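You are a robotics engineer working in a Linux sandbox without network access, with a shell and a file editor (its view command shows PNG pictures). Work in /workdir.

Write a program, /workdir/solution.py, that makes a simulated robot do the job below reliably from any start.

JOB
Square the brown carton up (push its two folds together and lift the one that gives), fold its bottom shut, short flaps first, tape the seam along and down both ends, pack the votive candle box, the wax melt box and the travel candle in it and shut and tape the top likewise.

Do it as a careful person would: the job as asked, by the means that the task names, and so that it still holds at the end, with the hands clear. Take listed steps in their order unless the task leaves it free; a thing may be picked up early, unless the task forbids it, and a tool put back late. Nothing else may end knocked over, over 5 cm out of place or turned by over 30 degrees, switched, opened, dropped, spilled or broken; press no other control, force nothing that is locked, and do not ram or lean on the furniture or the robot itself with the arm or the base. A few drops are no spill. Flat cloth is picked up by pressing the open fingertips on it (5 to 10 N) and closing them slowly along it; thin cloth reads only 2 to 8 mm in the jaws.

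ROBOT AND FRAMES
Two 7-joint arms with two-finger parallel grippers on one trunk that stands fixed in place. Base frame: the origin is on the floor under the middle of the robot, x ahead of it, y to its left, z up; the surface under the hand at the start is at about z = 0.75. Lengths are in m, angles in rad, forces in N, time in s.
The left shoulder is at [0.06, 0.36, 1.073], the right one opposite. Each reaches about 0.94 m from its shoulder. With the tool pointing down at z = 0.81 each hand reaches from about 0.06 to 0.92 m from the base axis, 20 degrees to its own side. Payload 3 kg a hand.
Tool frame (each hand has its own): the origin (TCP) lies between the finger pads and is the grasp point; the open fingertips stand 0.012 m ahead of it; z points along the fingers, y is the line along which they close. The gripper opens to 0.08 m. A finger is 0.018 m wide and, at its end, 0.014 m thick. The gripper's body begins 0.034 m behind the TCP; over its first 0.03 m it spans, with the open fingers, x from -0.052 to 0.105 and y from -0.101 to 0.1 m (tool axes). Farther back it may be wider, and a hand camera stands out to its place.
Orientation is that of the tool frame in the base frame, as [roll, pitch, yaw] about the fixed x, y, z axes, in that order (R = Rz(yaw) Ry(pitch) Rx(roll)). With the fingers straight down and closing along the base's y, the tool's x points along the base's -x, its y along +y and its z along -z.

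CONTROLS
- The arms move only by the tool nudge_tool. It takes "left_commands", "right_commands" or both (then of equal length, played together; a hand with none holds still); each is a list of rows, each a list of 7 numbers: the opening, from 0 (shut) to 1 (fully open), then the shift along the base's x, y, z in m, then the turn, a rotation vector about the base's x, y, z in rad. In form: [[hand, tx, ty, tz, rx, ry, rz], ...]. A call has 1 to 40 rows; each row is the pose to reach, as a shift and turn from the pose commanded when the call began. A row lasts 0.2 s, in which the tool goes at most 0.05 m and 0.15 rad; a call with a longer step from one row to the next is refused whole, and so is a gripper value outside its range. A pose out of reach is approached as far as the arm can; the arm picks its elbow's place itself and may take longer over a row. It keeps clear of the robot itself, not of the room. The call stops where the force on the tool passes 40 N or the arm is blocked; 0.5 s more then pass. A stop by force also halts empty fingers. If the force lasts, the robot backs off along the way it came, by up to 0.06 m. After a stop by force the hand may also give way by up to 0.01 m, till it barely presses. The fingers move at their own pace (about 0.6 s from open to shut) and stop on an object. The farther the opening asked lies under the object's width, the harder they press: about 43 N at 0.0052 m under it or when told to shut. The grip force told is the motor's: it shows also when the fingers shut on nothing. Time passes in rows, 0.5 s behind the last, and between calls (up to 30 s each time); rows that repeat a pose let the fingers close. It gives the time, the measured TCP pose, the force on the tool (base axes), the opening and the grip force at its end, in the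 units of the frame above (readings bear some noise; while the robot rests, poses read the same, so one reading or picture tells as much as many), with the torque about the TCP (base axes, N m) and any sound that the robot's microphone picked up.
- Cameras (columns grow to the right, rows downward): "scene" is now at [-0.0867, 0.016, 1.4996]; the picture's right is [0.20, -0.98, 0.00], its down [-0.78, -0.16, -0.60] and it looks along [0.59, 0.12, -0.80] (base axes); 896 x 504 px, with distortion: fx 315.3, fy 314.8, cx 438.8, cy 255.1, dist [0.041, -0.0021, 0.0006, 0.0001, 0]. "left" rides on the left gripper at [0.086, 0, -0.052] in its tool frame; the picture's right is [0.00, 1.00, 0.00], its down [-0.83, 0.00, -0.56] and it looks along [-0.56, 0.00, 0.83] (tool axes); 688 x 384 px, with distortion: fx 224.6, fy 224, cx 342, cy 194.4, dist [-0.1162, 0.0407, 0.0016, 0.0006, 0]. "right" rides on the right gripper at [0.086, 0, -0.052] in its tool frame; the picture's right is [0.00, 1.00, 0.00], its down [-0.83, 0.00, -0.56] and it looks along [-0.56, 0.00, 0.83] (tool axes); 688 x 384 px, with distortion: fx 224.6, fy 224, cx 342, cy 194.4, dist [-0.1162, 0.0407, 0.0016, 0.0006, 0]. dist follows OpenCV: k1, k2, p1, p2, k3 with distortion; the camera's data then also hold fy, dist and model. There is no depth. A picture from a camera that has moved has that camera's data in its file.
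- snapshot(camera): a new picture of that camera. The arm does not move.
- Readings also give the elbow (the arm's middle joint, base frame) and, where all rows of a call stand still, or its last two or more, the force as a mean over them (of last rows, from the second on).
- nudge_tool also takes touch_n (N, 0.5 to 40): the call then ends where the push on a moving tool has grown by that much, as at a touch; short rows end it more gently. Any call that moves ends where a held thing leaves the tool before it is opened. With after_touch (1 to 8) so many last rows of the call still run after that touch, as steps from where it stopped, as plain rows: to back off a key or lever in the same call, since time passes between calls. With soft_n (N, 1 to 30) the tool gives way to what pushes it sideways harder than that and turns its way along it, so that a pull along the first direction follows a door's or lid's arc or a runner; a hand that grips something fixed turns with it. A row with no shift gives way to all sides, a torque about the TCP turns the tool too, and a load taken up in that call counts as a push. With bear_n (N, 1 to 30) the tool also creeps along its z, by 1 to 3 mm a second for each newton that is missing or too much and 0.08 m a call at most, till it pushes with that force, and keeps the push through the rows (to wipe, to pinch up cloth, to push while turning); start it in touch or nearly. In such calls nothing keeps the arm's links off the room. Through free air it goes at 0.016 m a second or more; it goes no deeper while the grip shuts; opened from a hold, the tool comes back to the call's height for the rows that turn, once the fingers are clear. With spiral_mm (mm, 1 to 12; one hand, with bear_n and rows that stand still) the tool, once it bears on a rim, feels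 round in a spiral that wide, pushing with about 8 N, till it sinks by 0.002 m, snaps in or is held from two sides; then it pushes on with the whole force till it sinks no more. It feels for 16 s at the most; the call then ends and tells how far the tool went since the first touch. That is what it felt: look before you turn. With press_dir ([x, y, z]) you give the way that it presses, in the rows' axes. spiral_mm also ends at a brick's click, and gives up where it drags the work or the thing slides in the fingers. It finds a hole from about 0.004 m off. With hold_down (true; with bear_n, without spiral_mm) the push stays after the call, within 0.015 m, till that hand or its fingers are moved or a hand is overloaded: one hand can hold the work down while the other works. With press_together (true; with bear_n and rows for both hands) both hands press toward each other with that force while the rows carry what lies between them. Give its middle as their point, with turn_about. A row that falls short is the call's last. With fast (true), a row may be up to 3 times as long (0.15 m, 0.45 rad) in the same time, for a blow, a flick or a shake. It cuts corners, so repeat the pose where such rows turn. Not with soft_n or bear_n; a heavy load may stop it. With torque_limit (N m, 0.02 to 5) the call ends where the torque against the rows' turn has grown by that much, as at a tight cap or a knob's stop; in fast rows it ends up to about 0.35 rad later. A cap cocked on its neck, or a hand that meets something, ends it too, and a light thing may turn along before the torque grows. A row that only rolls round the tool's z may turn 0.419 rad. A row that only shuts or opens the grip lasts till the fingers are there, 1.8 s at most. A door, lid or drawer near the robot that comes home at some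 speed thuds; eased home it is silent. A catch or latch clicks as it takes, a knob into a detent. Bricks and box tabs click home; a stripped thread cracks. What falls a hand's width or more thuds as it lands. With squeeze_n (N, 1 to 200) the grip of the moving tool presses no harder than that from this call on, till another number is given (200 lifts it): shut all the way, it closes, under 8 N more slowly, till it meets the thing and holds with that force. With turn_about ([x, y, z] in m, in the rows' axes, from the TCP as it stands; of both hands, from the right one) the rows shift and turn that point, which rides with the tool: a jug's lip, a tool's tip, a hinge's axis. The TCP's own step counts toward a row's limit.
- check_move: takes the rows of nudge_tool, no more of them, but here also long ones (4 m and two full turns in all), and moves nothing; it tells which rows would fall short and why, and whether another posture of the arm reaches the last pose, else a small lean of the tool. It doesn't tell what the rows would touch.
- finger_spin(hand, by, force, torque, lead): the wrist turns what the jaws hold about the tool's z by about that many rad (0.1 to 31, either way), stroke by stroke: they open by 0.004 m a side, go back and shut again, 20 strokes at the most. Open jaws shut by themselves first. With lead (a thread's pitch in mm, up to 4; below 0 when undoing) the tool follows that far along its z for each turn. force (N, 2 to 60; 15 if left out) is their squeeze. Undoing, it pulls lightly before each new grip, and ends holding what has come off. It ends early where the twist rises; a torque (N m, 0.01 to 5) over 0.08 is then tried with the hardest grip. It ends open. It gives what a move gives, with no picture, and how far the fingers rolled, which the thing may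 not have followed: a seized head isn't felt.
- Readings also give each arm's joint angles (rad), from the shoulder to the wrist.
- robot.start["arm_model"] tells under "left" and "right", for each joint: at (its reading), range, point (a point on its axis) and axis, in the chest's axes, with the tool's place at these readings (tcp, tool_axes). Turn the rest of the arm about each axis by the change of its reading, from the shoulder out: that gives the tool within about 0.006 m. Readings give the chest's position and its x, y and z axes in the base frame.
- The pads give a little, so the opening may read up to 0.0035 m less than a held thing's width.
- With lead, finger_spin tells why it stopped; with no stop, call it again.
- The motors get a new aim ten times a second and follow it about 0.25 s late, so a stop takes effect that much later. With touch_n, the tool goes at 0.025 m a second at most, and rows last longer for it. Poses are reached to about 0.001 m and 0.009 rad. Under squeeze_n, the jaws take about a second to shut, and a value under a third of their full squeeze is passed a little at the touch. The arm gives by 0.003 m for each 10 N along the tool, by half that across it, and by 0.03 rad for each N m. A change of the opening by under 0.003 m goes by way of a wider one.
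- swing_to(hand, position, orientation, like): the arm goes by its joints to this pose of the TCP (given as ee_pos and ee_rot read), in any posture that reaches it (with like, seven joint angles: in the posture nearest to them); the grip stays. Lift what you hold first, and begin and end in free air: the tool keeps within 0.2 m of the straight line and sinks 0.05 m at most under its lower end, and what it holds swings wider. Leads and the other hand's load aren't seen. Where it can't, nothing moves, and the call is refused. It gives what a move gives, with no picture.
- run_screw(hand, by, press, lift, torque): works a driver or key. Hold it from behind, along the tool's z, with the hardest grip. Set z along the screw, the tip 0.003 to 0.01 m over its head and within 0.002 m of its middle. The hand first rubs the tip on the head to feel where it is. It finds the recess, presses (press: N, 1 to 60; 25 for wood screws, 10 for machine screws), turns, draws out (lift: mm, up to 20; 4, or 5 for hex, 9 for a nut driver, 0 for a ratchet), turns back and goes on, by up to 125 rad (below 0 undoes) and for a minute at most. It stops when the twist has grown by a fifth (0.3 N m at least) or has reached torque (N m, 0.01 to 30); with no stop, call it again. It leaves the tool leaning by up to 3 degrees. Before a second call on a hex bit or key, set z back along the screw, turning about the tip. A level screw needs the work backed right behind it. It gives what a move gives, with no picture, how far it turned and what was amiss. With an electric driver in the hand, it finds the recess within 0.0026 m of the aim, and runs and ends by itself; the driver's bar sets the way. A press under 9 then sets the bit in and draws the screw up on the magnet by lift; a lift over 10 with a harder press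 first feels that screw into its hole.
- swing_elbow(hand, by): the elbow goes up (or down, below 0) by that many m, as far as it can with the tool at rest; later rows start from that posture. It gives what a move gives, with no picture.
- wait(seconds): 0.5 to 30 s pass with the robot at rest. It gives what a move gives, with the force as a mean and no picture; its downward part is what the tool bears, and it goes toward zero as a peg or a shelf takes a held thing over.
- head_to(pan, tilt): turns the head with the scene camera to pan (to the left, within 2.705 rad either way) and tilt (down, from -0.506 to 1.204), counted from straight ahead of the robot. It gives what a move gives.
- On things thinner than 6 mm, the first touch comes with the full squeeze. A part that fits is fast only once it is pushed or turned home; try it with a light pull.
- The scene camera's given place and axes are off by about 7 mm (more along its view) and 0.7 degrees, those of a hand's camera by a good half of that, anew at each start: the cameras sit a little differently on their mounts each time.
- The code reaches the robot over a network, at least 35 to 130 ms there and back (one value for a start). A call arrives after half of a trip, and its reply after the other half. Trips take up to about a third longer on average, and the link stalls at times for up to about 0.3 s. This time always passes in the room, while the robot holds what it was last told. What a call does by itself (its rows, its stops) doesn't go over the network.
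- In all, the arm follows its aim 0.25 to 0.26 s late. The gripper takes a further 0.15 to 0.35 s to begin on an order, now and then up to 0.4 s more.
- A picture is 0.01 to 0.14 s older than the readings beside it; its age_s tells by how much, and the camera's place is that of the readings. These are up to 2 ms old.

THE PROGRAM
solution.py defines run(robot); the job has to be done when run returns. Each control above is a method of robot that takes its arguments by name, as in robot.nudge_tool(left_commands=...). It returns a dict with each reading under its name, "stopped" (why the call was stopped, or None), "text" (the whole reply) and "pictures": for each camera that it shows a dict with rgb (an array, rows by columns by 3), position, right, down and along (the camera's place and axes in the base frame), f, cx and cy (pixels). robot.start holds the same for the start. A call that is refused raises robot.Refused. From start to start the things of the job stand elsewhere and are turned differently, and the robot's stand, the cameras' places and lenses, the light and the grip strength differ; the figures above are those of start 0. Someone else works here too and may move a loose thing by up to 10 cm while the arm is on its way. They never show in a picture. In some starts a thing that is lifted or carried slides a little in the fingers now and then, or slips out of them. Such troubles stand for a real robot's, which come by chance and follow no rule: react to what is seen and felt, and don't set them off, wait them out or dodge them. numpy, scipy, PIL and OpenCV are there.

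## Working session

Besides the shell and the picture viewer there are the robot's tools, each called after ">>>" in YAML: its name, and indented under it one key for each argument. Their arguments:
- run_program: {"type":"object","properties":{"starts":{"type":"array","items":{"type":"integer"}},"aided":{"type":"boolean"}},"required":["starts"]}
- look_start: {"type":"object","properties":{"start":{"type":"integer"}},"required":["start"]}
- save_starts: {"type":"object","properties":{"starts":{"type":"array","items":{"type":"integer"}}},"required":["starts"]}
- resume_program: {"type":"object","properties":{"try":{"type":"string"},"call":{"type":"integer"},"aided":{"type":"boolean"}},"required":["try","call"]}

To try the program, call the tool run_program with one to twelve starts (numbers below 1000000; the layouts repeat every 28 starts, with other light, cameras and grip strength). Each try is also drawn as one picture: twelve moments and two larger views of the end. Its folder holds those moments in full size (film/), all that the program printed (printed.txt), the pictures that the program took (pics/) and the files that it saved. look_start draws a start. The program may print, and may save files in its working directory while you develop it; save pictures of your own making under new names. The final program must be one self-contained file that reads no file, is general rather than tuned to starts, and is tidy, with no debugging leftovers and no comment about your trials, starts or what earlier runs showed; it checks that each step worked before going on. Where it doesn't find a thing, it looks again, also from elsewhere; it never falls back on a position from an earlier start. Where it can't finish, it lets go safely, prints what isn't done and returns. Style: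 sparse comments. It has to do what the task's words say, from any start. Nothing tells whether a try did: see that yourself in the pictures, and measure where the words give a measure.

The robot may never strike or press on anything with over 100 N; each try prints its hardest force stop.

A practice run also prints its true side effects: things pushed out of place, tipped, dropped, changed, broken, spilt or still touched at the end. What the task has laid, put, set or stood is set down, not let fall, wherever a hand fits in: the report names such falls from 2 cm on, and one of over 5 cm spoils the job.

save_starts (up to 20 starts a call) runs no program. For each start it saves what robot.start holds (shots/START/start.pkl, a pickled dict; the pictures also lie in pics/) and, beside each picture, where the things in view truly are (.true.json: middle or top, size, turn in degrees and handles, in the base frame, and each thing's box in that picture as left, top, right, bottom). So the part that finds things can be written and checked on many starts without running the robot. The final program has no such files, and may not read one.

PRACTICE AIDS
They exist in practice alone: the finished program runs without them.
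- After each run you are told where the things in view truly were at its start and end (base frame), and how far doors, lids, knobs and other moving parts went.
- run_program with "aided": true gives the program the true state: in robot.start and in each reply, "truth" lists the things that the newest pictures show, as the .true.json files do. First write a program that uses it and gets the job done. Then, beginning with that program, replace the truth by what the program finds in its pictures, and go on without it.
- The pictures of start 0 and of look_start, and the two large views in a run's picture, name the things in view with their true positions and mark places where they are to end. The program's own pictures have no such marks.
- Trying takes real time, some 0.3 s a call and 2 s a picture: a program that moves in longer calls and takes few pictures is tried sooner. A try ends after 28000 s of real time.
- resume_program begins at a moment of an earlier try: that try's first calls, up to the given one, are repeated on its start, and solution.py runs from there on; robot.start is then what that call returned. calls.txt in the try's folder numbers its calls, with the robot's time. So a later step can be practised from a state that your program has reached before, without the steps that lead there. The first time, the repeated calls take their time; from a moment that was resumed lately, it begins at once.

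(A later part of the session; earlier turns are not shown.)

```bash
cd /workdir && cat src/c_rig.py
```

```text
class Rig:
    """Both arms: keeps the commanded poses, picks postures and keeps clear of the room."""

    def __init__(self, robot):
        self.robot, self.now = robot, dict(robot.start)
        chest = np.array(self.now['chest position'], float)
        self.arm = {s: Arm(s, self.now['arm_model'][s], chest) for s in SIDES}
        self.aimed = {s: self.pose(s) for s in SIDES}
        self.grip = {s: min(1.0, self.width(s) / 0.08) for s in SIDES}
        self.load, self.planned = dict.fromkeys(SIDES, ()), dict.fromkeys(SIDES, ())
        self.room, self.heard, self.entered, self.balked = {'head': HEAD}, '', {}, []

    def pose(self, side):
        return np.array(self.now[side + '_ee_pos']), Rotation.from_euler('xyz', self.now[side + '_ee_rot']).as_matrix()

    def force(self, side):
        return np.array(self.now[side + '_contact_force'])

    def torque(self, side):
        return np.array(self.now[side + '_torque'])

    def width(self, side):
        return self.now[side + '_grip_width']

    def holds(self, side):
        return self.grip[side] < 0.05 and self.width(side) > 0.012 and 'left the tool' not in str(self.now['stopped'])

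    def joints(self, side):
        return np.array(self.now[side + '_joint angles'])

    def shifted(self, side, by):
        return self.aimed[side][0] + by, self.aimed[side][1]

    def read(self, reply):
        self.now.update(reply)
        self.heard += ' '.join(line for line in reply['text'].split('\n') if line.startswith('heard'))

    def wait(self, seconds=0.5):
        self.read(self.robot.wait(seconds=seconds))

    def move(self, paths, step=0.045, angle=0.14, **options):
        """Plays waypoints (position, rotation[, opening]) of one or both hands together; tells if it was stopped."""
        last, grip, rows = dict(self.aimed), dict(self.grip), {s: [] for s in paths}
        for k in range(max(map(len, paths.values()))):
            goal = {s: path[min(k, len(path) - 1)] for s, path in paths.items()}
            n = max(steps(last[s], goal[s], step, angle) for s in paths)
            for s in paths:
                grip[s] = goal[s][2] if len(goal[s]) > 2 else grip[s]
                rows[s] += [(*between(last[s], goal[s], (i + 1) / n), grip[s]) for i in range(n)]
                last[s] = goal[s][:2]
        self.spare_walls(rows)
        audit(self, rows)  # DEV
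        most = 40
        most = FINE[0] or most  # DEV
        for first in range(0, len(next(iter(rows.values()))), most):
            part = {s: rows[s][first:first + most] for s in paths}
            commands = {s + '_commands': [[float(g), *map(float, p - self.aimed[s][0]), *map(float, rotvec(R @ self.aimed[s][1].T))]
                                          for p, R, g in part[s]] for s in paths}
            self.read(self.robot.nudge_tool(**commands, **options))
            stopped = bool(self.now['stopped']) or 'out of reach' in self.now['text']
            for s in paths:
                self.aimed[s], self.grip[s] = part[s][-1][:2], part[s][-1][2]
                stopped |= steps(self.pose(s), self.aimed[s], 0.025, 0.15) > 1
            trace(self, paths, stopped, options)  # DEV
            if stopped:
                self.aimed.update({s: self.pose(s) for s in paths})
                return True
        return False

    def go(self, paths, step=0.045, angle=0.14, **options):
        if self.move(paths, step, angle, **options):
            if 'left the tool' not in str(self.now['stopped']):
                self.balked += [self.entered[side] for side in paths if side in self.entered]
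            raise Failed(self.now['stopped'] or 'a hand fell short of its place')

    def spare_walls(self, paths):
        """The arms pick their elbows' places themselves; one that leans on something, or would meet a wall, is raised."""
        for side in [side for side in paths if f'{side} forearm leant' in self.now['text'] or self.wall_gap(side, paths[side]) < -0.005]:
            print('  ELBOW', round(self.now['t']), side, self.wall_gap(side, paths[side]).round(3), self.joints(side).round(2))  # DEV
            with suppress(self.robot.Refused):
                self.read(self.robot.swing_elbow(hand=side, by=0.05))
            print('   then', self.wall_gap(side, paths[side]).round(3), self.joints(side).round(2))  # DEV

    def wall_gap(self, side, poses):
        at, radius = self.arm[side].body(self.arm[side].follow(self.joints(side)[None], poses)[0][0])
        return min([np.float64(1)] + [(block.distance(at) - radius)[:, :len(LINKS)].min() for block in self.room.get('walls', [])])

    def set_grip(self, side, opening):
        self.move({side: [(*self.aimed[side], opening)]})

    def bear(self, ways, force, most, give=GIVE, rest=0.0):
        """Moves hands on, each its way, till they press with a force; tells how far each went."""
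        gone = dict.fromkeys(ways, 0.0)
        for _ in range(14):
            missing = {s: force + (self.force(s) - rest) @ way for s, way in ways.items()}
            if max(missing.values()) < 0.2 * force:
                return gone
            if max(gone.values()) >= most:
                break
            by = {s: np.clip(missing[s] * give * (1.5 if missing[s] > 0.8 * force else 1), 0, 0.004) for s in ways}
            self.go({s: [self.shifted(s, ways[s] * by[s])] for s in ways})
            gone = {s: gone[s] + by[s] for s in ways}
        raise Failed('a hand met nothing to press on')

    def standing(self, side):
        return Way(side, [self.aimed[side]], self.grip[side], None, self.load[side])

    def body(self, way, q):
        return self.arm[way.side].body(q, [finger_balls(way.opening), *way.load])

    def gaps(self, way, tracks, ignore=()):
        """The least clearance of the links and of the hand, for each track; only the hand may ignore things."""
        at, radius = self.body(way, tracks)
        gap, links, hand = np.full(at.shape[:-1], 1.0), len(LINKS), len(LINKS) + len(HAND)
        gap[..., :hand] = at[..., :hand, 2] - TABLE
        for name, blocks in self.room.items():
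            part = np.s_[:, :, :links if name in ignore else None]
            for block in blocks:
                gap[part] = np.minimum(gap[part], block.distance(at[part]))
        gap = (gap - radius).min(1)
        return np.array([gap[:, :links].min(1), gap[:, links:].min(1)])

    def apart(self, way, tracks):
        """How near the arm comes to the other one, as that stands, on each track."""
        other = OTHER[way.side]
        at, radius = self.body(way, tracks)
        return (Cloud(*self.body(self.standing(other), self.joints(other))).distance(at) - radius).min((-2, -1))

    def rate(self, way, q, ignore=(), slack=(0, 0)):
        """Rates start postures for a way: 1 is ample, under 0 impossible."""
        tracks, short = self.arm[way.side].follow(q, dense(way.poses))
        limit, agility = self.arm[way.side].ease(tracks)
        links, hand = self.gaps(way, tracks, ignore)
        marks = np.array([(limit - 0.02) / 0.3, (agility - 0.05) / 0.15, (links + slack[0]) / 0.04,
                          0.3 + (hand + slack[1]) / 0.015, 2 - short / 0.001, 1.5 - 0.45 * np.abs(tracks[..., 2]).max(1)])
        mark = np.minimum(marks, 1).min(0) + 0.03 * np.minimum(marks[:3], 3).sum(0) * (marks.min(0) > 0)
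        spacing = np.ones(len(q))  # DEV
        for cloud in way.shun:
            spacing = (cloud.distance(self.body(way, tracks[:, ::-2])[0][..., :len(LINKS), :]) - LINKS[:, 4]).min((1, 2))
            mark *= np.clip(0.45 + spacing / 0.05, 0.15, 1)
        self.marks = np.vstack([marks, spacing * 100])  # DEV
        return mark, tracks

    def best(self, way, ignore=()):
        q = self.arm[way.side].postures(way.poses[0], self.joints(way.side))
        if not len(q):
            return np.array([-9.0]), None
        marks, tracks = self.rate(way, q, ignore)
        order = np.argsort(-marks + 0.02 * abs(marks.max()) * np.abs(q - self.joints(way.side)).sum(1))
        self.marks = self.marks[:, order]  # DEV
        return marks[order], tracks[order]

    def choose(self, ways, ignore=('carton',), enough=0.8):
        """The first of the ways that is ample, else the best, with its mark."""
        best = -9.0, ways[0] if ways else None
        blocks = [block for name, blocks in self.room.items() if name not in ignore for block in blocks]
        for way in ways:
            if not self.arm[way.side].spans(way.poses):
                continue
            if 0.4 + clearance(hand_balls(way.poses, finger_balls(way.opening), *way.load), blocks) / 0.015 > max(best[0], -0.5):
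                balks = sum(steps(other.poses[0], way.poses[0], 0.05, angle) < 2
                            for other in self.balked if other.side == way.side for angle in (0.1, np.pi))
                mark = self.best(way, ignore)[0][0]
                mark = min(mark, mark * 0.75 ** balks)
                best = (mark, way) if mark > best[0] + 0.05 else best
            if best[0] > enough:
                break
        return best

    def enter(self, ways, ignore=('carton',), beside=False):
        """Chooses among the ways and brings the hand to its beginning. The other hand makes room, unless this one is to work beside it."""
        self.spare_walls({side: [self.aimed[side]] for side in SIDES})
        if beside:
            ways = [way._replace(shun=way.shun + self.planned[OTHER[way.side]]) for way in ways]
        way = self.choose(ways, ignore)[1]
        if not way:
            raise Unreachable('there is no room for a hand')
        side, (marks, tracks) = way.side, self.best(way, ignore)
        self.entered[side] = way
        note_mark(self, side, marks)  # DEV
        if marks[0] < 0:
            raise Unreachable(f'the {side} hand cannot reach its place')
        tracks = tracks[marks >= 0.75 * marks[0]][:8]

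        def arrives():
            return self.glide(way, ignore, marks[0], beside) or self.swing_over(way, tracks)

        if not ((beside or self.apart(way, tracks[0]) > 0.025) and arrives()):
            if beside or not (self.make_room(OTHER[side], Cloud(*self.body(way, tracks[0, ::3]))) and arrives()):
                self.balked.append(way)
                raise Unreachable(f'there is no clear way for the {side} arm')
        self.planned[side] = (Cloud(*self.body(way, self.arm[side].follow(self.joints(side)[None], dense(way.poses, 0.06, 0.3))[0])),)
        return way

    def enter_both(self, left, right):
        way = self.choose(right)[1]
        return self.enter([other._replace(shun=other.shun or (hand_cloud(way.poses),)) for other in left]), self.enter([way], beside=True)

    def make_room(self, side, cloud):
        self.planned[OTHER[side]], self.room['move'] = (cloud,), [cloud]
        way = self.choose([self.standing(side)._replace(poses=[(vec(x, OUT[side] * y, z), leaning(OUT[side] * EY, 10 * DEG))])
                           for y, z in ((0.38, 1.12), (0.5, 1.15), (0.28, 1.2), (0.42, 1.3), (0.62, 1.2)) for x in (0.42, 0.3, 0.55, 0.15)], ())[1]
        del self.room['move']
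        return self.enter([way], (), beside=True)

    def leeway(self, way, *postures):
        """By how much links and hand may come nearer to the room than usual, as they do at the ends of a way."""
        return np.maximum(0, 0.012 - self.gaps(way, np.array(postures)[None])[:, 0])

    def glide(self, way, ignore, wanted, beside):
        """Goes to the beginning of a way in straight lines, if that ends in a good posture."""
        side, here, goal, now = way.side, self.aimed[way.side], way.poses[0][:2], self.joints(way.side)
        top = max(here[0][2], goal[0][2])
        for route in [[goal]] + [[raised(here, z - here[0][2]), raised(goal, z - goal[0][2]), goal] for z in top + vec(0, 0.08, 0.16)]:
            transit = way._replace(poses=[here] + route, load=self.load[side], shun=())
            track = self.arm[side].follow(now[None], dense(transit.poses))[0]
            slack, spacing = self.leeway(transit, now, track[0, -1]), self.apart(transit, track[0, :, None])
            if (self.rate(transit, now[None], slack=slack)[0][0] > 0 and (self.gaps(transit, track)[:, 0] + slack).min() > 0.008
                    and spacing.min() > min(0.02, spacing[0] - 0.003, max(0.0, spacing[-1] - 0.003))):
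                mark, onward = self.rate(way, track[:, -1], ignore)
                if mark[0] > 0.85 * min(1, wanted) and (beside or self.apart(way, onward[0]) > 0.02):
                    self.go({side: [(*pose, way.opening) for pose in route]}, *(0.022, 0.08) * bool(self.load[side]))
                    return True
        return False

    def swing_over(self, way, tracks):
        """Goes to the beginning of a way by the joints, straight or through one posture between, from and to free air."""
        side, here, goal, now = way.side, self.aimed[way.side], way.poses[0][:2], self.joints(way.side)
        transit, rng = way._replace(load=self.load[side], shun=()), np.random.default_rng(0)
        slack, (low, high) = self.leeway(transit, now, tracks[0, 0]), self.arm[side].limits.T

        def lifted(q, pose):
            for by in (0, 0.1, 0.2):
                mark, track = self.rate(transit._replace(poses=[pose, raised(pose, by)]), q[None], slack=slack)
                if not by or (mark[0] > 0 and self.apart(transit, track[0]) > -0.003):
                    yield by, track[0, -1]

        for detours, count in ((0, 8), (60, 3)):
            for first in tracks[:count, 0]:
                for (up, a), (down, b) in sorted(product(lifted(now, here), lifted(first, goal)), key=lambda pair: pair[0][0] + pair[1][0]):
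                    vias = (a + b) / 2 + rng.normal(0, 1, (detours + 1, 7)) * np.linspace(0, 0.7, detours + 1)[:, None]
                    vias = np.clip(vias, low + 0.1, high - 0.1)
                    swings = np.concatenate([np.linspace(a, vias, 14), np.linspace(vias, b, 14)]).transpose(1, 0, 2)
                    upward = self.arm[side].forward(swings.reshape(-1, 7))[1][:, 2, 2].reshape(len(vias), -1).max(1)
                    clear = np.flatnonzero((np.min([*self.gaps(transit, swings), self.apart(transit, swings)], 0) > 0.015)
                                           & ((upward < 0.25) | (not self.load[side])))
                    if len(clear):
                        if up or way.opening != self.grip[side]:
                            self.go({side: [(*raised(here, up), way.opening)]})
                        if clear[0]:
                            self.swing(side, vias[clear[0]])
                        self.swing(side, b, raised(goal, down))
                        self.go({side: [goal]})
                        return True
        return False

    def swing(self, side, like, pose=None, halvings=3):
        """Swings to a posture; in parts, if the tool would stray from the straight line, and by rows where a short part is refused."""
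        p, R = self.arm[side].forward(np.linspace(self.joints(side), like, 12))[:2]
        pose = pose or (p[-1], R[-1])
        if not halvings or (np.abs(p - np.linspace(p[0], p[-1], 12)).max() < 0.12 and p[:, 2].min() > min(p[0, 2], p[-1, 2]) - 0.03):
            try:
                self.read(self.robot.swing_to(hand=side, position=pose[0].tolist(), like=like.tolist(),
                                              orientation=Rotation.from_matrix(pose[1]).as_euler('xyz').tolist()))
                self.aimed[side] = self.pose(side)
                note_swing(self, side, like)  # DEV
                if self.now['stopped']:
                    raise Failed('a swing was stopped')
                return
            except self.robot.Refused as why:
                print('  swing refused', halvings, why, self.joints(side).round(2), like.round(2))  # DEV
                if not halvings:
                    return self.go({side: [*zip(p[3:-1:4], R[3:-1:4]), pose]})
        self.swing(side, (self.joints(side) + like) / 2, None, halvings - 1)
        self.swing(side, like, pose, halvings - 1)
```

```bash
cd /workdir && cat src/d_view.py src/e_things.py
```

```text
# Colours as ranges of log(red / green), log(blue / green) and log(green), each counted from the table's.
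COLOURS = {
    'table': ((-0.13, 0.17), (-0.17, 0.15), (-9, 9)),
    'card': ((0.28, 0.8), (-0.65, -0.04), (-9, 9)),
    'carton': ((0.26, 1.0), (-1.9, -0.02), (-9, 9)),
    'red': ((1.0, 9), (-0.45, 0.5), (-9, 9)),
    'green': ((-9, -0.17), (-0.8, 0.2), (-9, 9)),
    'purple': ((0.3, 9), (0.5, 9), (-9, 9)),
    'blue': ((-9, 0.1), (0.45, 9), (-9, 9)),
    'white': ((0.12, 0.38), (0.07, 0.34), (-0.35, 9))}
MOUNT_SPREAD = {'scene': [0.007] * 3 + [0.012] * 3, 'left': [0.004] * 3 + [0.007] * 3, 'right': [0.004] * 3 + [0.007] * 3}


class Camera:
    def __init__(self, name):
        self.name, self.mount, self.table = name, np.zeros(6), vec(-0.25, -0.23, 4.7)


class View:
    """A picture without its distortion; the balls are what hides the room in it."""

    def __init__(self, camera, picture, balls=()):
        self.camera, self.position = camera, np.array(picture['position'], float)
        self.axes = np.column_stack([picture['right'], picture['down'], picture['along']]).astype(float)
        self.focal, self.middle = vec(picture['f'], picture['fy']), vec(picture['cx'], picture['cy'])
        K = np.array([[self.focal[0], 0, self.middle[0]], [0, self.focal[1], self.middle[1]], [0, 0, 1]])
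        raw = np.ascontiguousarray(picture['rgb'])
        self.size = raw.shape[1::-1]
        maps = cv2.initUndistortRectifyMap(K, np.array(picture['dist'], float), None, K, self.size, cv2.CV_32FC1)
        self.rgb = cv2.remap(raw, *maps, cv2.INTER_CUBIC).astype(np.float32)
        clear = cv2.erode(cv2.remap(np.ones(raw.shape[:2], np.uint8), *maps, cv2.INTER_NEAREST), np.ones((5, 5)), borderValue=0)
        for centre, radius in balls:
            at, depth = self.project(centre)
            if depth > radius + 0.02 and np.abs(at).max() < 5000:
                slant = np.linalg.norm(centre - self.position) / depth
                cv2.circle(clear, tuple(map(int, at)), int(self.focal[0] * radius / depth * slant), 0, -1)
        self.clear = clear > 0
        log = np.log(cv2.GaussianBlur(self.rgb, (0, 0), 0.8) + 6)
        tone = np.dstack([log[..., 0] - log[..., 1], log[..., 2] - log[..., 1], log[..., 1]])
        like = (np.abs(tone - camera.table)[..., :2] < 0.16).all(-1) & self.clear
        if like.sum() > 8000:
            camera.table = np.median(tone[like], 0)
        self.tone, self.masks = tone - camera.table, {}

    def mask(self, colour):
        if colour not in self.masks:
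            if colour.startswith('not '):
                self.masks[colour] = ~self.mask(colour[4:]) & self.clear
            else:
                low, high = np.array(COLOURS[colour]).T
                self.masks[colour] = ((self.tone > low) & (self.tone < high)).all(-1) & self.clear
        return self.masks[colour]

    def project(self, points, mount=None):
        mount = self.camera.mount if mount is None else mount
        p = ((points - self.position) @ self.axes - mount[:3]) @ turn(mount[3:])
        return p[..., :2] / np.maximum(p[..., 2:], 1e-3) * self.focal + self.middle, p[..., 2]

    def pick(self, image, pixels):
        at = np.rint(np.clip(pixels, 0, np.subtract(self.size, 1))).astype(int)
        return image[at[..., 1], at[..., 0]]

    def shows(self, colour, points):
        """1 where a point shows the colour, -1 where it shows another, 0 where it is not in view."""
        return self.pick(2 * self.mask(colour).astype(np.int8) - self.clear, self.project(points)[0])

    def cover(self, parts, margin=0.0):
        """The pixels that convex parts fill, but for a margin in metres."""
        cover, nearest = np.zeros(self.size[::-1], np.uint8), 9.0
        for part in parts:
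            at, depth = self.project(part)
            if depth.min() > 0.015:
                cv2.fillConvexPoly(cover, cv2.convexHull(np.rint(at).astype(np.int32)), 1)
                nearest = min(nearest, depth.mean())
        return cv2.erode(cover, np.ones((2 * int(self.focal[0] * margin / nearest + 0.99) + 1,) * 2))

    def outline(self, parts):
        """Points on the outline of convex parts: two corner numbers and a share each, and their outward normals."""
        cover, found, first = np.zeros(self.size[::-1], np.uint8), [], 0
        for part in parts:
            at, depth = self.project(part)
            if depth.min() > 0.015:
                hull = cv2.convexHull(at.astype(np.float32), returnPoints=False).ravel()
                cv2.fillConvexPoly(cover, np.rint(at[hull] * 16).astype(np.int32), 1, shift=4)
                for i, j in zip(hull, np.roll(hull, -1)):
                    along = at[j] - at[i]
                    length = np.linalg.norm(along)
                    n = min(150, int(length / 4 + 0.75))
                    found += [(first + i, first + j, (k + 0.5) / n, along[1] / length, -along[0] / length) for k in range(n)]
            first += len(part)
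        found = np.reshape(found, (-1, 5))
        at = self.project(on_edges(np.vstack(parts), found))[0]
        free = (self.pick(cover, at + 2 * found[:, 3:]) == 0) & (self.pick(cover, at + 4 * found[:, 3:]) == 0)
        keep = free & self.pick(self.clear, at)
        return found[keep], at[keep]

    def edges(self, parts, inside, outside, reach):
        """For points of the outline, the nearest place where the one colour gives way to the other."""
        found, at = self.outline(parts)
        if not len(found):
            return found, at, 0
        normal, offsets = found[:, None, 3:], np.arange(-reach - 4, reach + 5)
        line = at[:, None] + normal * offsets[:, None]
        a, b = self.pick(self.mask(inside), line) * 1.0, self.pick(self.mask(outside), line) * 1.0
        step = sum(a[:, 4 - k:len(offsets) - 4 - k] + b[:, 4 + k:len(offsets) - 4 + k] for k in (1, 2, 3, 4))
        best = np.argmax(step - np.abs(offsets[4:-4]) * 0.8 / reach, 1)
        line = (at + normal[:, 0] * (best - reach)[:, None])[:, None] + normal * np.arange(-3.5, 3.6, 0.5)[:, None]
        colour = cv2.remap(self.rgb, line.astype(np.float32), None, cv2.INTER_LINEAR)
        near, far = colour[:, :3].mean(1), colour[:, -3:].mean(1)
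        mix = np.einsum('nki,ni->nk', colour - far[:, None], near - far) / (((near - far) ** 2).sum(1, keepdims=True) + 1)
        edge = line[:, 0] + normal[:, 0] * (0.5 * np.clip(mix, 0, 1).sum(1) - 0.25)[:, None]
        keep = step[np.arange(len(best)), best] >= 6
        return found[keep], edge[keep], len(found)


def on_edges(corners, found):
    a, b = corners[found[:, 0].astype(int)], corners[found[:, 1].astype(int)]
    return a + (b - a) * found[:, 2:3]


class Model:
    """A thing's looks: convex parts that depend on some values, set down at x, y and yaw."""

    def __init__(self, parts, inside, outside=None, values=(), spread=()):
        self.parts, self.inside, self.outside = parts, inside, outside or 'not ' + inside
        self.values, self.spread, self.play = np.array(values, float), np.array(spread, float), (0.03, 0.03, 0.3)

    def placed(self, state):
        frame = Frame(*state[:3])
        return [frame.o + part @ frame.R.T for part in self.parts(*state[3:])]

    def sample(self, count=60):
        rng, parts = np.random.default_rng(1), self.parts(*self.values)
        sizes = np.array([np.sort(np.ptp(part, axis=0))[1:].prod() for part in parts])
        return np.vstack([rng.dirichlet(np.full(len(part), 1.2 / len(part)), int(np.ceil(count * size / sizes.sum()))) @ part
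                          for part, size in zip(parts, sizes)])


class Fit:
    """The states of some models that best explain their outlines; cameras that are named are set right as well."""

    def __init__(self, views, models, frames, cameras=(), reaches=(14, 7, 4)):
        start = np.concatenate([[*f.o[:2], f.yaw, *m.values] for m, f in zip(models, frames)] + [np.zeros(6)] * len(cameras))
        spread = np.concatenate([[*m.play, *m.spread] for m in models] + [MOUNT_SPREAD[c.name] for c in cameras])
        cuts = np.cumsum([3 + len(m.values) for m in models] + [6] * len(cameras))[:-1]

        def misses(x, pairs):
            blocks = np.split(start + x * spread, cuts)
            corners = [np.vstack(m.placed(state)) for m, state in zip(models, blocks)]
            mounts = dict(zip(cameras, blocks[len(models):]))
            return np.concatenate([((view.project(on_edges(corners[k], found), mounts.get(view.camera))[0] - edge) * found[:, 3:]).sum(1)
                                   for view, k, found, edge, _ in pairs])

        x = np.zeros(len(start))
        x[len(x) - 6 * len(cameras):] = np.ravel([c.mount / MOUNT_SPREAD[c.name] for c in cameras])
        for reach in reaches:
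            states = np.split(start + x * spread, cuts)
            pairs = [(view, k, *view.edges(m.placed(states[k]), m.inside, m.outside, reach)) for view in views for k, m in enumerate(models)]
            for scale in (reach / 2, reach / 3, reach / 5, reach / 5):
                miss = misses(x, pairs)
                J = np.column_stack([(misses(x + 1e-3 * e, pairs) - miss) / 1e-3 for e in np.eye(len(x))])
                weight = 0.25 / (1 + (miss / scale) ** 2) ** 2
                H = J.T @ (J * weight[:, None]) + np.eye(len(x))
                x = x - np.linalg.solve(H, J.T @ (weight * miss) + x)
            states = np.split(start + x * spread, cuts)
            for camera, mount in zip(cameras, states[len(models):]):
                camera.mount = mount
        self.states = states[:len(models)]
        self.frame, self.values = Frame(*states[0][:3]), states[0][3:]
        self.doubt = (np.sqrt(np.diag(np.linalg.inv(H))) * spread)[:3]
        self.count = int((np.abs(misses(x, pairs)) < 1.5).sum())
        self.agree = self.count / max(1, sum(len(pair[2]) for pair in pairs))
        self.found = self.count / max(1, sum(pair[4] for pair in pairs))
        self.pairs = pairs  # DEV


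def vacant(views, parts, margin):
    """The share of where the parts should be that shows the bare table."""
    covers = [(view.cover(parts, margin) > 0) & view.clear for view in views]
    return max([0.0] + [view.mask('table')[cover].sum() / (cover.sum() + 60) for view, cover in zip(views, covers)])


def search(views, clues, places, yaws):
    """Tries points (colour, points, weight) at each place and yaw; gives the marks by yaw and place."""
    marks = np.zeros((len(yaws), len(places)))
    for k, yaw in enumerate(yaws):
        for colour, points, weight in clues:
            at = places[:, None] + points @ turn(EZ, yaw).T
            seen = np.array([view.shows(colour, at) for view in views])
            marks[k] += weight * ((seen > 0).sum(0) / np.maximum(np.abs(seen).sum(0), 1)).mean(1)
    return marks


def best_place(views, clues, places, yaws):
    marks = search(views, clues, places, yaws)
    k, i = np.unravel_index(np.argmax(marks), marks.shape)
    return Frame(*places[i, :2], yaws[k]), marks[k, i]


def grid(frame, xs, ys, step):
    x, y = np.meshgrid(np.arange(xs[0], xs[1] + 1e-6, step), np.arange(ys[0], ys[1] + 1e-6, step))
    return frame.o + np.column_stack([x.ravel(), y.ravel()]) @ frame.R[:, :2].T


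def box(xs, ys, zs):
    return np.array([(x, y, z) for x in xs for y in ys for z in zs], float)


def drum(x, y, radius, zs):
    return np.array([(x + radius * np.cos(a), y + radius * np.sin(a), z) for a in np.arange(20) * np.pi / 10 for z in zs])


def flat_parts():
    """The flat carton's walls and flaps; the fold that stays is at +y, the bottom flaps are at -x."""
    def panel(half, *ends):
        return np.vstack([box(both(half), (y,), (z - CARD / 2, z + CARD / 2)) for y, z in ends])
    return [part for long, short, end in ((0.048, 0.048, FOLD), (0.1183, 0.1145, FOLD - 0.003)) for part in (
        panel(long, (end, 0.002), (-0.03, 0.002)), panel(short, (-0.03, 0.002), (-end, 0.002)),
        panel(short, (end, 0.006), (0.03, 0.0105)), panel(long, (0.03, 0.0105), (-end, 0.0105)))]


def gun_parts(butt=-0.1225):
    """The red handle and hub of the tape gun lying on its side, from the place where it is held."""
    section = [(y * (0.0065 + 0.0045 * np.cos(a)), GUN_MIDDLE + z * (0.0103 + 0.0045 * np.sin(a)))
               for y in (-1, 1) for z in (-1, 1) for a in (0, np.pi / 4, np.pi / 2)]
    return [np.array([(x, y, z) for x in (butt, 0.0047) for y, z in section]), drum(0.0646, 0.0266, 0.0383, (0.053,))]


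# How the carton may stand: the turn from upright, and whether the lower flaps are shut.
STANCES = {'tube': (turn(EY, -np.pi / 2) @ turn(EZ, np.pi / 2), False), 'inverted': (np.eye(3), False),
           'side': (turn(EY, np.pi / 2), True), 'upright': (np.eye(3), True)}


def carton_parts(stance, shear, *angles):
    """The squared carton: its walls and its upper flaps (left, right, far, near), then the lower ones."""
    R, shut = STANCES[stance]
    parts = [box(both(HALF_LONG + CARD / 2), both(HALF_WIDE + CARD / 2), (-TALL / 2 - shut * CARD / 2, TALL / 2 - CARD / 2))]
    hinges = [(EY, HALF_WIDE, 0.099, TALL / 2), (-EY, HALF_WIDE, 0.099, TALL / 2),
              (EX, HALF_LONG, 0.067, TALL / 2 - CARD), (-EX, HALF_LONG, 0.067, TALL / 2 - CARD)]
    for k, angle in enumerate(angles):
        (out, half, width, height), up = hinges[k % 4], EZ if k < 4 else -EZ
        axes = [up * np.cos(angle) - out * np.sin(angle), np.cross(up, out), up * np.sin(angle) + out * np.cos(angle)]
        parts.append(out * half + up * height + box((0, FLAP), both(width), both(CARD / 2)) @ axes)
    parts = [(part + np.outer(part[:, 1], EX * np.tan(shear))) @ R.T for part in parts]
    lift = {'tube': HALF_WIDE + CARD / 2, 'side': HALF_LONG + CARD / 2}.get(stance, RIM.get(stance, 0) - TALL / 2)
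    return [part + EZ * lift for part in parts]


def carton_model(stance, flaps):
    if stance == 'flat':
        return FLAT
    lower = [] if STANCES[stance][1] else [0] * 4
    values, spread = [0, *flaps] + lower, [3, 8, 8, 8, 8] + [2] * len(lower)
    return Model(lambda *v: carton_parts(stance, *v), 'carton', 'table', np.multiply(values, DEG), np.multiply(spread, DEG))


FLAT = Model(flat_parts, 'card', 'table')
GUN = Model(gun_parts, 'red')
GOODS = {'votive candle box': ('green', (0.09, 0.046, 0.04)), 'wax melt box': ('purple', (0.085, 0.05, 0.028)),
         'travel candle': ('blue', (0.056, 0.056, 0.04))}


def held_gun_model(tool, depth, pivot):
    """The gun's handle before the hand's camera: where the hand is on it (x, y, z) and how it is turned there (y, z)."""
    def parts(x, y, z, pitch, yaw):
        R = tool[1] @ DOWN @ turn(vec(0, -pitch, -yaw))
        return [tool[0] - HOME.o + (gun_parts(-0.075)[0] - vec(x, y, GUN_MIDDLE + z)) @ R.T]
    model = Model(parts, 'red', None, (0, 0, depth, pivot, 0), (0.006, 0.003, 0.003, 0.15, 0.02))
    model.play = (1e-6,) * 3
    return model


def goods_model(name):
    colour, (long, wide, tall) = GOODS[name]
    return Model(lambda: [drum(0, 0, wide / 2, (0, tall)) if long == wide else box(both(long / 2), both(wide / 2), (0, tall))], colour)


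def find_table(views):
    """The table's front left corner, with x along its depth."""
    cells = grid(Frame(0, 0, 0), (0.1, 1.4), (-0.9, 1.0), 0.005)
    seen = np.array([view.shows('table', cells) for view in views])
    green = ((seen > 0).sum(0) > 0.4 * np.abs(seen).sum(0)).reshape(-1, len(np.unique(cells[:, 0])))
    green = cells[ndimage.binary_opening(green, iterations=3).ravel()]
    if len(green) < 3000:
        raise Failed('the table is not in view')

    def sharpness(yaw):
        depth = green @ turn(EZ, yaw)[:, 0]
        return np.maximum(0, 0.03 - np.abs(depth - np.percentile(depth, 0.1))).sum()

    yaw = max(np.arange(-65, 65, 0.5) * DEG, key=sharpness)
    local = green @ turn(EZ, yaw)
    return Frame(*(turn(EZ, yaw) @ vec(np.percentile(local[:, 0], 0.3) - 0.002, np.percentile(local[:, 1], 99.9) + 0.005, 0))[:2], yaw)


def find_leaflets(views, table):
    """The standing leaflets, by the middle of their front foot."""
    ys = np.linspace(-0.2, 0.2, 14)
    face = np.array([(0.364 * z, y, z) for y in ys for z in (0.006, 0.012)] + [(0.364 * z, y, z) for y in both(0.203) for z in (0.03, 0.06, 0.09)])
    around = np.array([(-0.01, y, 0) for y in ys] + [(x, y, 0) for y in both(0.222) for x in (-0.005, 0.005, 0.015)])
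    clues, found = [('white', face, 1), ('white', around, -1)], []
    places, yaws = grid(table, (0.2, 0.66), (-1.5, -0.15), 0.01), table.yaw + np.arange(-16, 17, 2) * DEG
    marks = search(views, clues, places, yaws)
    while marks.max() > 0.33 and len(found) < 3:
        k, i = np.unravel_index(np.argmax(marks), marks.shape)
        rough = Frame(*places[i, :2], yaws[k])
        found.append(best_place(views, clues, grid(rough, both(0.012), both(0.03), 0.003), rough.yaw + np.arange(-3, 4) * DEG)[0])
        found[-1].mark = marks.max()  # DEV
        marks[:, np.abs(rough.local(places)[:, 1]) < 0.4] = 0
    return found


def find_flat(views, places):
    ring = np.array([(x, y, 0) for x in both(0.13) for y in np.linspace(-0.16, 0.16, 8)] + [(x, y, 0) for y in both(0.182) for x in np.linspace(-0.11, 0.11, 6)])
    inner = np.array([(x, y, 0.01) for x in np.linspace(-0.105, 0.105, 6) for y in np.linspace(-0.157, 0.157, 8)])
    return best_place(views, [('card', inner, 1), ('card', ring, -0.5)], places, np.arange(-90, 90, 6) * DEG)


def slot_side(views, frame):
    """Positive if the dark slots between the flaps lie toward the frame's +y."""
    def darkest(view, y):
        points = np.array([[frame.at(x, y + dy, 0.011) for x in (-0.1, -0.085, -0.07, 0.07, 0.085, 0.1)] for dy in np.linspace(-0.012, 0.012, 17)])
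        at = view.project(points)[0]
        light = view.pick(view.tone[..., 2], at)
        return ((np.median(light, 0) - light.min(0)) * view.pick(view.clear, at).all(0)).mean()
    return sum(darkest(view, 0.03) - darkest(view, -0.03) for view in views)


def tape_shade(views, frame, x, z):
    """How much more orange the middle of the carton is than its sides, at a place along the seam."""
    def orange(view, ys):
        return np.median(view.pick(view.tone, view.project(np.array([frame.at(x, y, z) for y in ys]))[0]) @ (1, -1, 0))
    return max(min(orange(view, side * vec(0.003, 0.006, 0.009)) - orange(view, side * vec(0.042, 0.05, 0.058)) for side in (1, -1)) for view in views)


def find(views, model, places, yaws):
    return best_place(views, [(model.inside, model.sample(), 1)], places, yaws)


def find_clutter(views, table, known):
    """Blocks over the parts of the table that something covers which is none of the known parts."""
    step, xs, ys = 0.01, (0.02, 0.68), (-1.5, -0.03)
    cells = grid(table, xs, ys, step)
    free, covered = np.zeros(len(cells), bool), np.zeros(len(cells), bool)
    for view in views:
        seen, explained = view.shows('table', cells), view.cover(known)
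        free |= seen > 0
        covered |= (seen < 0) & (view.pick(cv2.dilate(explained, np.ones((11, 11))), view.project(cells)[0]) == 0)
    taken = (covered & ~free).reshape(-1, int(round((xs[1] - xs[0]) / step)) + 1)
    labels = ndimage.label(ndimage.binary_opening(taken, np.ones((4, 4))))[0]
    return [Block(table, xs[0] + step * vec(cols.start - 1, cols.stop), ys[0] + step * vec(rows.start - 1, rows.stop), (0, 0.12))
            for rows, cols in ndimage.find_objects(labels)]


def blocks_of(name, frame):
    if name in GOODS:
        long, wide, tall = GOODS[name][1]
        return [Block(frame, both(long / 2), both(wide / 2), (0, tall))]
    if name == 'tape gun':
        return [Block(frame, (-0.127, 0.023), (-0.012, 0.03), (0, 0.045)), Block(frame, (0.011, 0.119), (-0.027, 0.081), (0, 0.056)),
                Block(frame, (0.013, 0.181), (-0.045, 0), (0, 0.058))]
    if name == 'leaflet':
        return [Block(frame, (0, 0.193), both(0.21), (0, 0.265), 0.364)]
    window = [Block(frame, (-1, 1), (-0.082, 1), (0.205, 0.27)), Block(frame, (-1, 0.4), (-0.04, 1), (0.27, 2))]
    return [Block(frame, (-1, 1), (-0.005, 1), (-1, 2)), Block(frame, (0.7, 2), (-3, 1), (-1, 2))] + window


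def corners_of(block):
    low, high = block.middle - block.half, block.middle + block.half
    corners = box(*zip(low, high))
    corners[:, 0] -= np.sign(corners[:, 0] - block.middle[0]) * block.taper * corners[:, 2]
    return block.frame.o + corners @ block.frame.R.T
```

```bash
cd /workdir && cat src/f_moves.py
```

```text
def look_ways(f, side):
    return [Way(side, [(f.at(x, OUT[side] * out, height), leaning(OUT[side] * f.y, lean * DEG))], 1.0)
            for x, out, height, lean in ((-0.03, 0.15, 0.33, 10), (0.02, 0.13, 0.35, 10), (-0.08, 0.2, 0.33, 15), (0.02, 0.09, 0.37, 10))]


def end_look_ways(f, top, end):
    return [Way(side, [(f.at(end * x, 0, top + z), leaning(turn(EZ, by * DEG) @ f.x * end, 0))], 1.0)
            for x, z in ((0.13, 0.07), (0.11, 0.12)) for by in (0, 30, -30, 60, -60) for side in SIDES[::-1]]


def drag_ways(route, side, point):
    """A fingertip presses on a point of the flat carton and takes it along a route of frames."""
    def path(azimuths, lean, camera):
        turns = [leaning(turn(EZ, OUT[side] * azimuth * DEG) @ EX, lean * DEG, camera) for azimuth in np.linspace(*azimuths, len(route))]
        poses = [placed(f.at(*point, 2 * CARD), R, (-0.009 * camera * (lean > 0), 0, TIP)) for f, R in zip(route, turns)]
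        return [raised(poses[0], 0.09)] + poses + [raised(poses[-1], 0.09)]
    hands = [((180, 180), 0, 1), ((100, 100), 0, 1), ((140, 140), 12, 1), ((135, 135), 25, -1), ((135, 135), 35, -1), ((180, 180), 30, -1)]
    return [Way(side, path(*hand), 0.0) for hand in hands]


class Squaring:
    """Poses at the two folds of the flat carton: the left hand backs one, the right hand lifts the other."""

    def __init__(self, f):
        self.f, self.gives, self.long, self.pushed = f, -FOLD - 0.002, 0.204, dict.fromkeys(SIDES, 0.0)

    def left(self, y, z, lean=5 * DEG):
        return self.f.at(0, y, z), leaning(self.f.y, lean)

    def right(self, y, z):
        return placed(self.f.at(0, y, z), turn(self.f.x, 5 * DEG) @ self.f.R @ DOWN, (0, -0.04, TIP))

    def beside(self, side, gap):
        return self.left(FOLD + 0.012 + gap, 0.0145) if side == 'left' else self.right(-FOLD - 0.002 - gap, 0.0095)

    def opening(self, side, angle, lean=5):
        a, push = angle * DEG, np.interp(angle, [15, 25, 45], [1, 0.7, 0.3]) * self.pushed[side]
        stays = self.gives + self.long + 0.14 * np.cos(min(a, np.pi / 4)) - 0.04 * min(angle, 45) / 45
        if side == 'left':
            lean = np.interp(angle, [45, 65], [5, lean]) * DEG
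            out, up = turn(EZ, lean)[:2, :2] @ (0.046, 0.034) + (0, 0.016)  # the corner of the hand's body, which meets the rising wall
            off = max(0.009 + 0.004 * np.sin(a), out - up / np.tan(a) + 0.004 / np.sin(a))
            return self.left(stays + off - push, 0.0137 + 0.009 * np.sin(lean) + 0.002 * min(1, angle / 20), lean)
        under = np.interp(angle, [2, 60, 78], [0.004, 0.006, 0.011])
        return self.right(stays - self.long - 0.14 * np.cos(a) - 0.004 * np.sin(a) + push, 0.008 + 0.14 * np.sin(a) - under)

    def ways(self, side):
        def path(angles, lean):
            poses = [self.beside(side, 0.008)] + [self.opening(side, a, lean) for a in angles]
            return [raised(poses[0], 0.1)] + poses + [raised(poses[-1], 0.1)]
        if side == 'right':
            return [Way(side, path((2, 25, 45, 65, 85, 110, 138), 0), 1.0)]
        return [Way(side, path((2, 25, 45, 65, 85), lean), 0.7, lean, (), (hand_cloud([self.opening('right', 85)]),)) for lean in (5, 15)]

    def tube(self):
        return self.f.moved(0, self.gives + self.long / 2 + 0.14 * np.cos(np.pi / 4) - 0.04)


class Tipping:
    """Both hands clasp the carton and carry it through a quarter turn about the line between them."""

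    KINDS = {  # half width, outline in x and z and the clasped point (from the walls' middle), the hands' first pitch, the turn
        'tube': (0.1035, both(0.1185), both(0.074), (0, 0.025), -32, 90),
        'inverted': (0.074, both(0.1035), (-0.1185, 0.05), (0.02, 0.01), 55, -90),
        'side': (0.074, (-0.05, 0.1185), both(0.1035), (0.022, 0.045), 62, -90)}
    LEANS = (52, 44, 60)

    def __init__(self, stance, start, end):
        self.start, self.end = start, end
        self.half, xs, zs, self.grab, self.pitch, self.by = self.KINDS[stance]
        self.corners = box(xs, (0,), zs)

    def pose(self, side, style, share, gap=0.0, lift=0.0):
        f = self.start.toward(self.end, np.clip(2 * share - 0.5, 0, 1))
        angle, out = self.by * share * DEG, OUT[side] * f.y
        height = -(self.corners @ turn(EY, angle).T)[:, 2].min()
        point = f.at(*(turn(EY, angle) @ vec(self.grab[0], 0, self.grab[1]))) + EZ * (height + lift) + out * (self.half + gap)
        return placed(point, turn(f.y, style[0] * DEG + angle) @ leaning(out, style[1] * DEG, -1), (0.009, 0, TIP))

    def carry(self, side, style, gap=0.0):
        return [self.pose(side, style, share, gap, 0.012) for share in np.linspace(0, 1, 11)]

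    def ways(self, side):
        def path(style):
            return ([self.pose(side, style, 0, 0.03, 0.09), self.pose(side, style, 0, 0.012)] + self.carry(side, style)
                    + [self.pose(side, style, 1, 0.012), self.pose(side, style, 1, 0.03, 0.09)])

        def camera_clear(pitch, lean):
            crossing = self.grab + vec(np.sin(pitch * DEG), np.cos(pitch * DEG)) * 0.064 / np.cos(lean * DEG)
            return (crossing > self.corners.max(0)[::2] - 0.006).any()

        styles = [(self.pitch + more, lean) for lean in self.LEANS for more in (0, -12, 12, -24)]
        return [Way(side, path(style), 0.6, style) for style in styles if camera_clear(*style)]


class Shifting(Tipping):
    """Both hands clasp the carton and move it as it stands."""

    KINDS = {'inverted': (0.074, both(0.1035), (-0.1185, 0.05), (0, 0.025), 0, 0),
             'upright': (0.074, both(0.1035), both(0.05), (0, 0.025), 0, 0)}
    LEANS = (60, 52)


def pinch_ways(carton, end, rim):
    """A hand pinches one of the upright long flaps and carries the carton by it; a quarter turn may go either way round."""
    def path(start, edge, flip):
        def pose(f, z):
            return placed(f.at(0, edge * HALF_WIDE, rim + FLAP + z), f.R @ turn(EZ, flip) @ DOWN)
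        carry = [pose(start.toward(end, share), -0.011) for share in np.linspace(0, 1, 7)]
        return [pose(start, 0.03), pose(start, -0.025)] + carry + [pose(end, -0.025), pose(end, 0.03)]
    starts = [f for f in (carton.moved(yaw=np.pi), carton) if abs(wrap(f.yaw - end.yaw)) < 2]
    return [Way(side, path(start, edge, flip), 0.5) for side in SIDES[::-1] for edge in (-1, 1) for flip in (0, np.pi) for start in starts]


class Flap:
    """One of the upper flaps; angles are in degrees, 0 upright and 90 shut."""

    def __init__(self, f, rim, out, across):
        """out points from the carton's middle to the hinge; across is the place along it, as x and y."""
        long = abs(out @ f.y) > 0.5
        self.out, self.hinge = out, f.at(*across, rim - CARD * (not long)) + out * (HALF_WIDE if long else HALF_LONG)

    def along(self, angle):
        return EZ * np.cos(angle * DEG) - self.out * np.sin(angle * DEG)

    def edge(self, angle, force):
        """Where a fingertip is sent to press down on the free edge with a force."""
        return self.hinge + self.along(angle) * (FLAP + 0.001) + EZ * (CARD / 2 * abs(np.sin(angle * DEG)) - force * GIVE)

    def face(self, angle, R, gap=0.0, side=1, r=0.048):
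        """The fingertips on the outer (1) or inner (-1) face; they roll from corner to corner, so that nothing slips."""
        normal = side * self.along(angle - 90)
        corner = -0.009 * np.sign(R[:, 0] @ normal)
        r -= corner * side * np.sign(R[:, 0] @ self.out)
        return placed(self.hinge + self.along(angle) * r + normal * (CARD / 2 + gap), R, (corner, 0, TIP))


class Folding:
    """Poses for shutting the upper flaps. Pressing on their edges keeps the force on the light carton downward."""

    def __init__(self, f, rim, angles=(0, 0, 0, 0)):
        self.f, self.rim, self.start = f, rim, dict(zip(('left', 'right', 1, -1), angles))

    def short(self, side, end, angle, force=None):
        force = np.interp(angle, [15, 40, 90], [9, 6, 4]) if force is None else force
        flap, beyond = Flap(self.f, self.rim, end * self.f.x, (0, OUT[side] * 0.028)), 0.018 * np.tan(max(0, angle - 90) * DEG)
        return placed(flap.edge(angle, force) + flap.out * 0.004 + EZ * beyond, leaning(OUT[side] * self.f.y, 0))

    def short_ways(self):
        def path(side):
            return [pose for end in (1, -1) for pose in (raised(self.short(side, end, 0), 0.035), self.short(side, end, 0),
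                                                         self.short(side, end, 100), raised(self.short(side, end, 60), 0.05))]
        return [Way(side, path(side), 0.0) for side in SIDES]

    def hold(self, lean, lift=0.0):
        at = self.f.at(0, 0.04 - 0.06 * np.tan(lean * DEG), self.rim - 0.005 + lift)
        return placed(at, leaning(self.f.y, lean * DEG), (0.009 * (lean > 0), 0, TIP))

    def hold_ways(self):
        right = hand_cloud(self.right_ways()[0].poses[:3])
        return [Way('left', [self.hold(lean, 0.1), self.hold(lean)], 1.0, lean, (), (right,)) for lean in (0, 10, 18)]

    def right(self, angle, force=None):
        force = np.interp(angle, [15, 45, 90], [11, 7, 16]) if force is None else force
        edge = Flap(self.f, self.rim, -self.f.y, (0.045, 0)).edge(angle, force)
        return placed(edge, leaning(-self.f.y, np.interp(angle, [0, 45], [22, 32]) * DEG))

    def right_face(self, angle, gap=0.0):
        return Flap(self.f, self.rim, -self.f.y, (0.045, 0)).face(angle, leaning(-self.f.y, 35 * DEG), gap, r=0.05)

    def right_ways(self):
        first = self.right(self.start['right'])
        left = hand_cloud(self.left_ways()[0].poses[2:4])
        return [Way('right', [raised(first, 0.035), first, self.right(45), self.right_face(90)], 0.5, None, (), (left,))]

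    def left(self, style, angle, force=None):
        force = np.interp(angle, [15, 45, 90], [12, 7, 9]) if force is None else force
        edge = Flap(self.f, self.rim, self.f.y, (style[2], 0)).edge(angle, force) + self.f.y * np.interp(angle, [0, 30, 60, 85], [0.004, 0.0055, 0.0055, 0.001])
        return placed(edge, leaning(turn(EZ, style[0] * DEG) @ self.f.x, style[1] * DEG), (0.009, 0, TIP))

    def left_ways(self):
        def path(style):
            poses = [self.left(style, angle) for angle in (self.start['left'], 45, 90)]
            return [raised(poses[0], 0.035)] + poses + [raised(poses[-1], 0.04)]
        return [Way('left', path(style), 0.0, style) for style in ((135, 30, -0.06), (120, 30, -0.06), (135, 20, -0.055), (112, 25, -0.06))]

    def pin(self, lift=0.0):
        return placed(self.f.at(0.03, 0.06, self.rim + CARD / 2 + lift), leaning(self.f.y, 45 * DEG), (0.009, 0, TIP))

    def pin_ways(self):
        return [Way('left', [self.pin(0.04), self.pin()], 0.9)]

    def wing(self, side, angle, face, gap=0.0):
        out = OUT[side] * self.f.y
        return Flap(self.f, self.rim, out, (0, 0)).face(angle, leaning(out, (35 if face > 0 else 20) * DEG), gap, face)

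    def spread_ways(self, side):
        return [Way(side, [raised(self.wing(side, 0, -1, 0.01), 0.05)] + [self.wing(side, a, -1) for a in (0, -45, -95)], 0.0)]

    def raise_ways(self, side):
        outside = self.wing(side, -55, 1, 0.02)
        return [Way(side, [raised(outside, 0.08), outside, self.wing(side, -25, 1), self.wing(side, 16, 1)], 0.0)]


def from_window(table, point):
    """The shift that brings a hand at a point out from under the window's sill."""
    return -table.y * np.clip(0.205 + table.local(point)[1], 0, 0.12)


class Carrying:
    """Poses for one of the goods. A shallow grip lets it hang low in the carton, where the hand's body does not fit."""

    PACKED = {'votive candle box': (0.04, 0.009), 'wax melt box': (0.04, 0.049), 'travel candle': (-0.042, 0.009)}  # along, and what is under it
    DEEPEST = 0.053

    def __init__(self, name, table):
        self.name, self.table = name, table
        self.long, self.wide, self.tall = GOODS[name][1]

    def grip(self, f, flip=0.0, lean=0.0, roll=0.0):
        depth = min(0.017 + 0.009 * abs(np.sin(lean * DEG)), self.tall - 0.008)
        return placed(f.at(0, 0, self.tall - depth), f.R @ turn(EZ, flip) @ turn(EY, lean * DEG) @ turn(EX, roll * DEG) @ DOWN)

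    def visit(self, f, style, height):
        """From a height down to the grip; near the window the hand comes in under the sill."""
        take, away = self.grip(f, *style), from_window(self.table, f.o)
        return [(take[0] + away + EZ * height, take[1]), (take[0] + away + EZ * 0.05, take[1]), raised(take, 0.04), take]

    def styles(self, f, leans):
        flips = sorted(np.arange(8) * np.pi / 4 if self.long == self.wide else (0, np.pi), key=lambda flip: abs(wrap(f.yaw + flip)))
        rolls = (0, 7, -7) if self.long != self.wide and self.table.local(f.o)[1] > -0.16 else (0,)
        return [(side, opening, (flip, lean, roll)) for lean in leans for roll in rolls for opening in (1.0, (self.wide + 0.011) / 0.08)
                for side in SIDES[::1 if f.o[1] > 0 else -1] if OUT[side] * f.o[1] > -0.3 for flip in flips]

    def setting(self, f, style, height):
        return self.visit(f, style[:2], height)

    def packing(self, carton):
        """The hand's body goes across the carton, between the short flaps, with its camera toward the middle."""
        x, floor = self.PACKED[self.name]
        low = self.grip(Frame(*carton.at(x)[:2], carton.yaw + np.pi * (x < 0)))
        return [raised(low, 0.2), raised(low, max(floor, TABLE + self.DEEPEST + TIP - low[0][2]))]

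    def ways(self, start, height, leans, onward, carton):
        styles = self.styles(start, leans)
        paths = {style: self.visit(start, style, 0.1) + self.visit(start, style, height)[2::-1] + onward(style) for style in {s[2] for s in styles}}
        shun = (carton_block(carton),)
        clear = {style for style, path in paths.items() if clearance(hand_balls(path[:-1]), shun) > 0}
        return [Way(side, paths[style], opening, style, (), shun) for side, opening, style in styles if style in clear]

    def moving_ways(self, start, end, height, carton):
        return self.ways(start, height, (0, -15, 20, 32, 44), lambda style: self.setting(end, style, height), carton)

    def packing_ways(self, start, f):
        return self.ways(start, 0.2, (0,), lambda style: self.packing(f), Sight('upright', f, SPREAD))


def gun_grip(f, tilt=0.0, held=(0, 0)):
    """The hand on the gun, which may be tilted up about its nose; held tells how it has slid: toward the fingertips, and round."""
    R = f.R @ turn(EY, tilt * DEG)
    return f.at(GUN_NOSE) + R @ vec(-GUN_NOSE, 0, GUN_MIDDLE + held[0]), R @ turn(EY, held[1]) @ DOWN


def gun_lift(f, held=(0, 0)):
    """The nose stays on the table till the gun is so steep that its weight no longer turns it in a weak grip."""
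    return [gun_grip(f, tilt, held) for tilt in arc(0, 33)] + [raised(gun_grip(f, 33, held), 0.04)]


def gun_ways(f, onward=()):
    """Ways to take the gun; with onward ways, in a posture from which the arm gets to them without a swing."""
    poses = [raised(gun_grip(f), 0.13)] + gun_lift(f)[::7]
    return [Way('right', poses + [raised(poses[-1], 0.16)] + way.poses, 0.7) for way in onward] or [Way('right', poses, 0.7)]


def blade_lead(pitch):
    """How much nearer than the roller the blade comes to the near wall as the gun is tilted."""
    return max(0, 0.024 * np.sin(pitch * DEG) - 0.0075 * np.cos(pitch * DEG) - ROLLER)


class Taping:
    """Poses of the hand for the gun's roller: up the far end, along the seam and down the near end."""

    TAIL, TOP, CUT = 0.052, 85, 64
    END = HALF_LONG + 0.006 + ROLLER

    def __init__(self, f, rim):
        self.f, self.top, self.reach = f, rim + CARD / 2, 0.168
        self.low = self.top - self.TAIL

    def pose(self, x, z, pitch):
        G = self.f.R @ turn(EY, pitch * DEG) @ turn(EX, np.pi / 2)
        return self.f.at(x, 0, z) + G @ vec(-self.reach, 0.031, 0), G @ DOWN

    def ways(self):
        def path(far, near):
            end, top = self.END, self.top + ROLLER
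            return [self.pose(end + 0.012, top + 0.04, far), self.pose(end + 0.012, self.low, far), self.pose(end, top, far),
                    self.pose(0.02, top, self.TOP), self.pose(-end, top, near + 4), self.pose(-end, self.low, near),
                    self.pose(-end - blade_lead(self.CUT), self.low, self.CUT), self.pose(-end - 0.02, top + 0.04, self.CUT)]
        return [Way('right', path(*style), 0.0, style, [GUN_BALLS]) for style in ((98, 38), (91, 38), (91, 43))]


def closing_moves(f):
    """The ways for each move that shuts the carton at a frame, the tightest first."""
    low, high = (Folding(f, rim) for rim in sorted(RIM.values()))
    skewed = f.moved(yaw=-3 * DEG)  # standing on its flaps, the carton yields to the right under the hands
    moves = [Taping(f, low.rim).ways(), Taping(skewed, high.rim).ways(), Taping(f, high.rim).ways()]
    moves += [[way._replace(poses=way.poses[:5]) for way in Tipping('inverted', f, f).ways(side)] for side in SIDES]
    for folding in (low, high):
        moves += [folding.left_ways(), folding.pin_ways(), folding.short_ways(), folding.hold_ways(), folding.right_ways()]
    return moves + [ways(side) for ways in (low.spread_ways, low.raise_ways) for side in SIDES]


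def turning_moves(site, f):
    """The ways for each move that takes the carton from the work site, turns it over at a frame and brings it back."""
    moves = [tipping.ways(side) for tipping in (Tipping('side', f, f), Tipping('inverted', site, f)) for side in SIDES]
    return moves + [pinch_ways(f.moved(yaw=np.pi / 2), site, RIM['inverted'])] + [pinch_ways(f, site, RIM['upright'])] * (f is not site)
```

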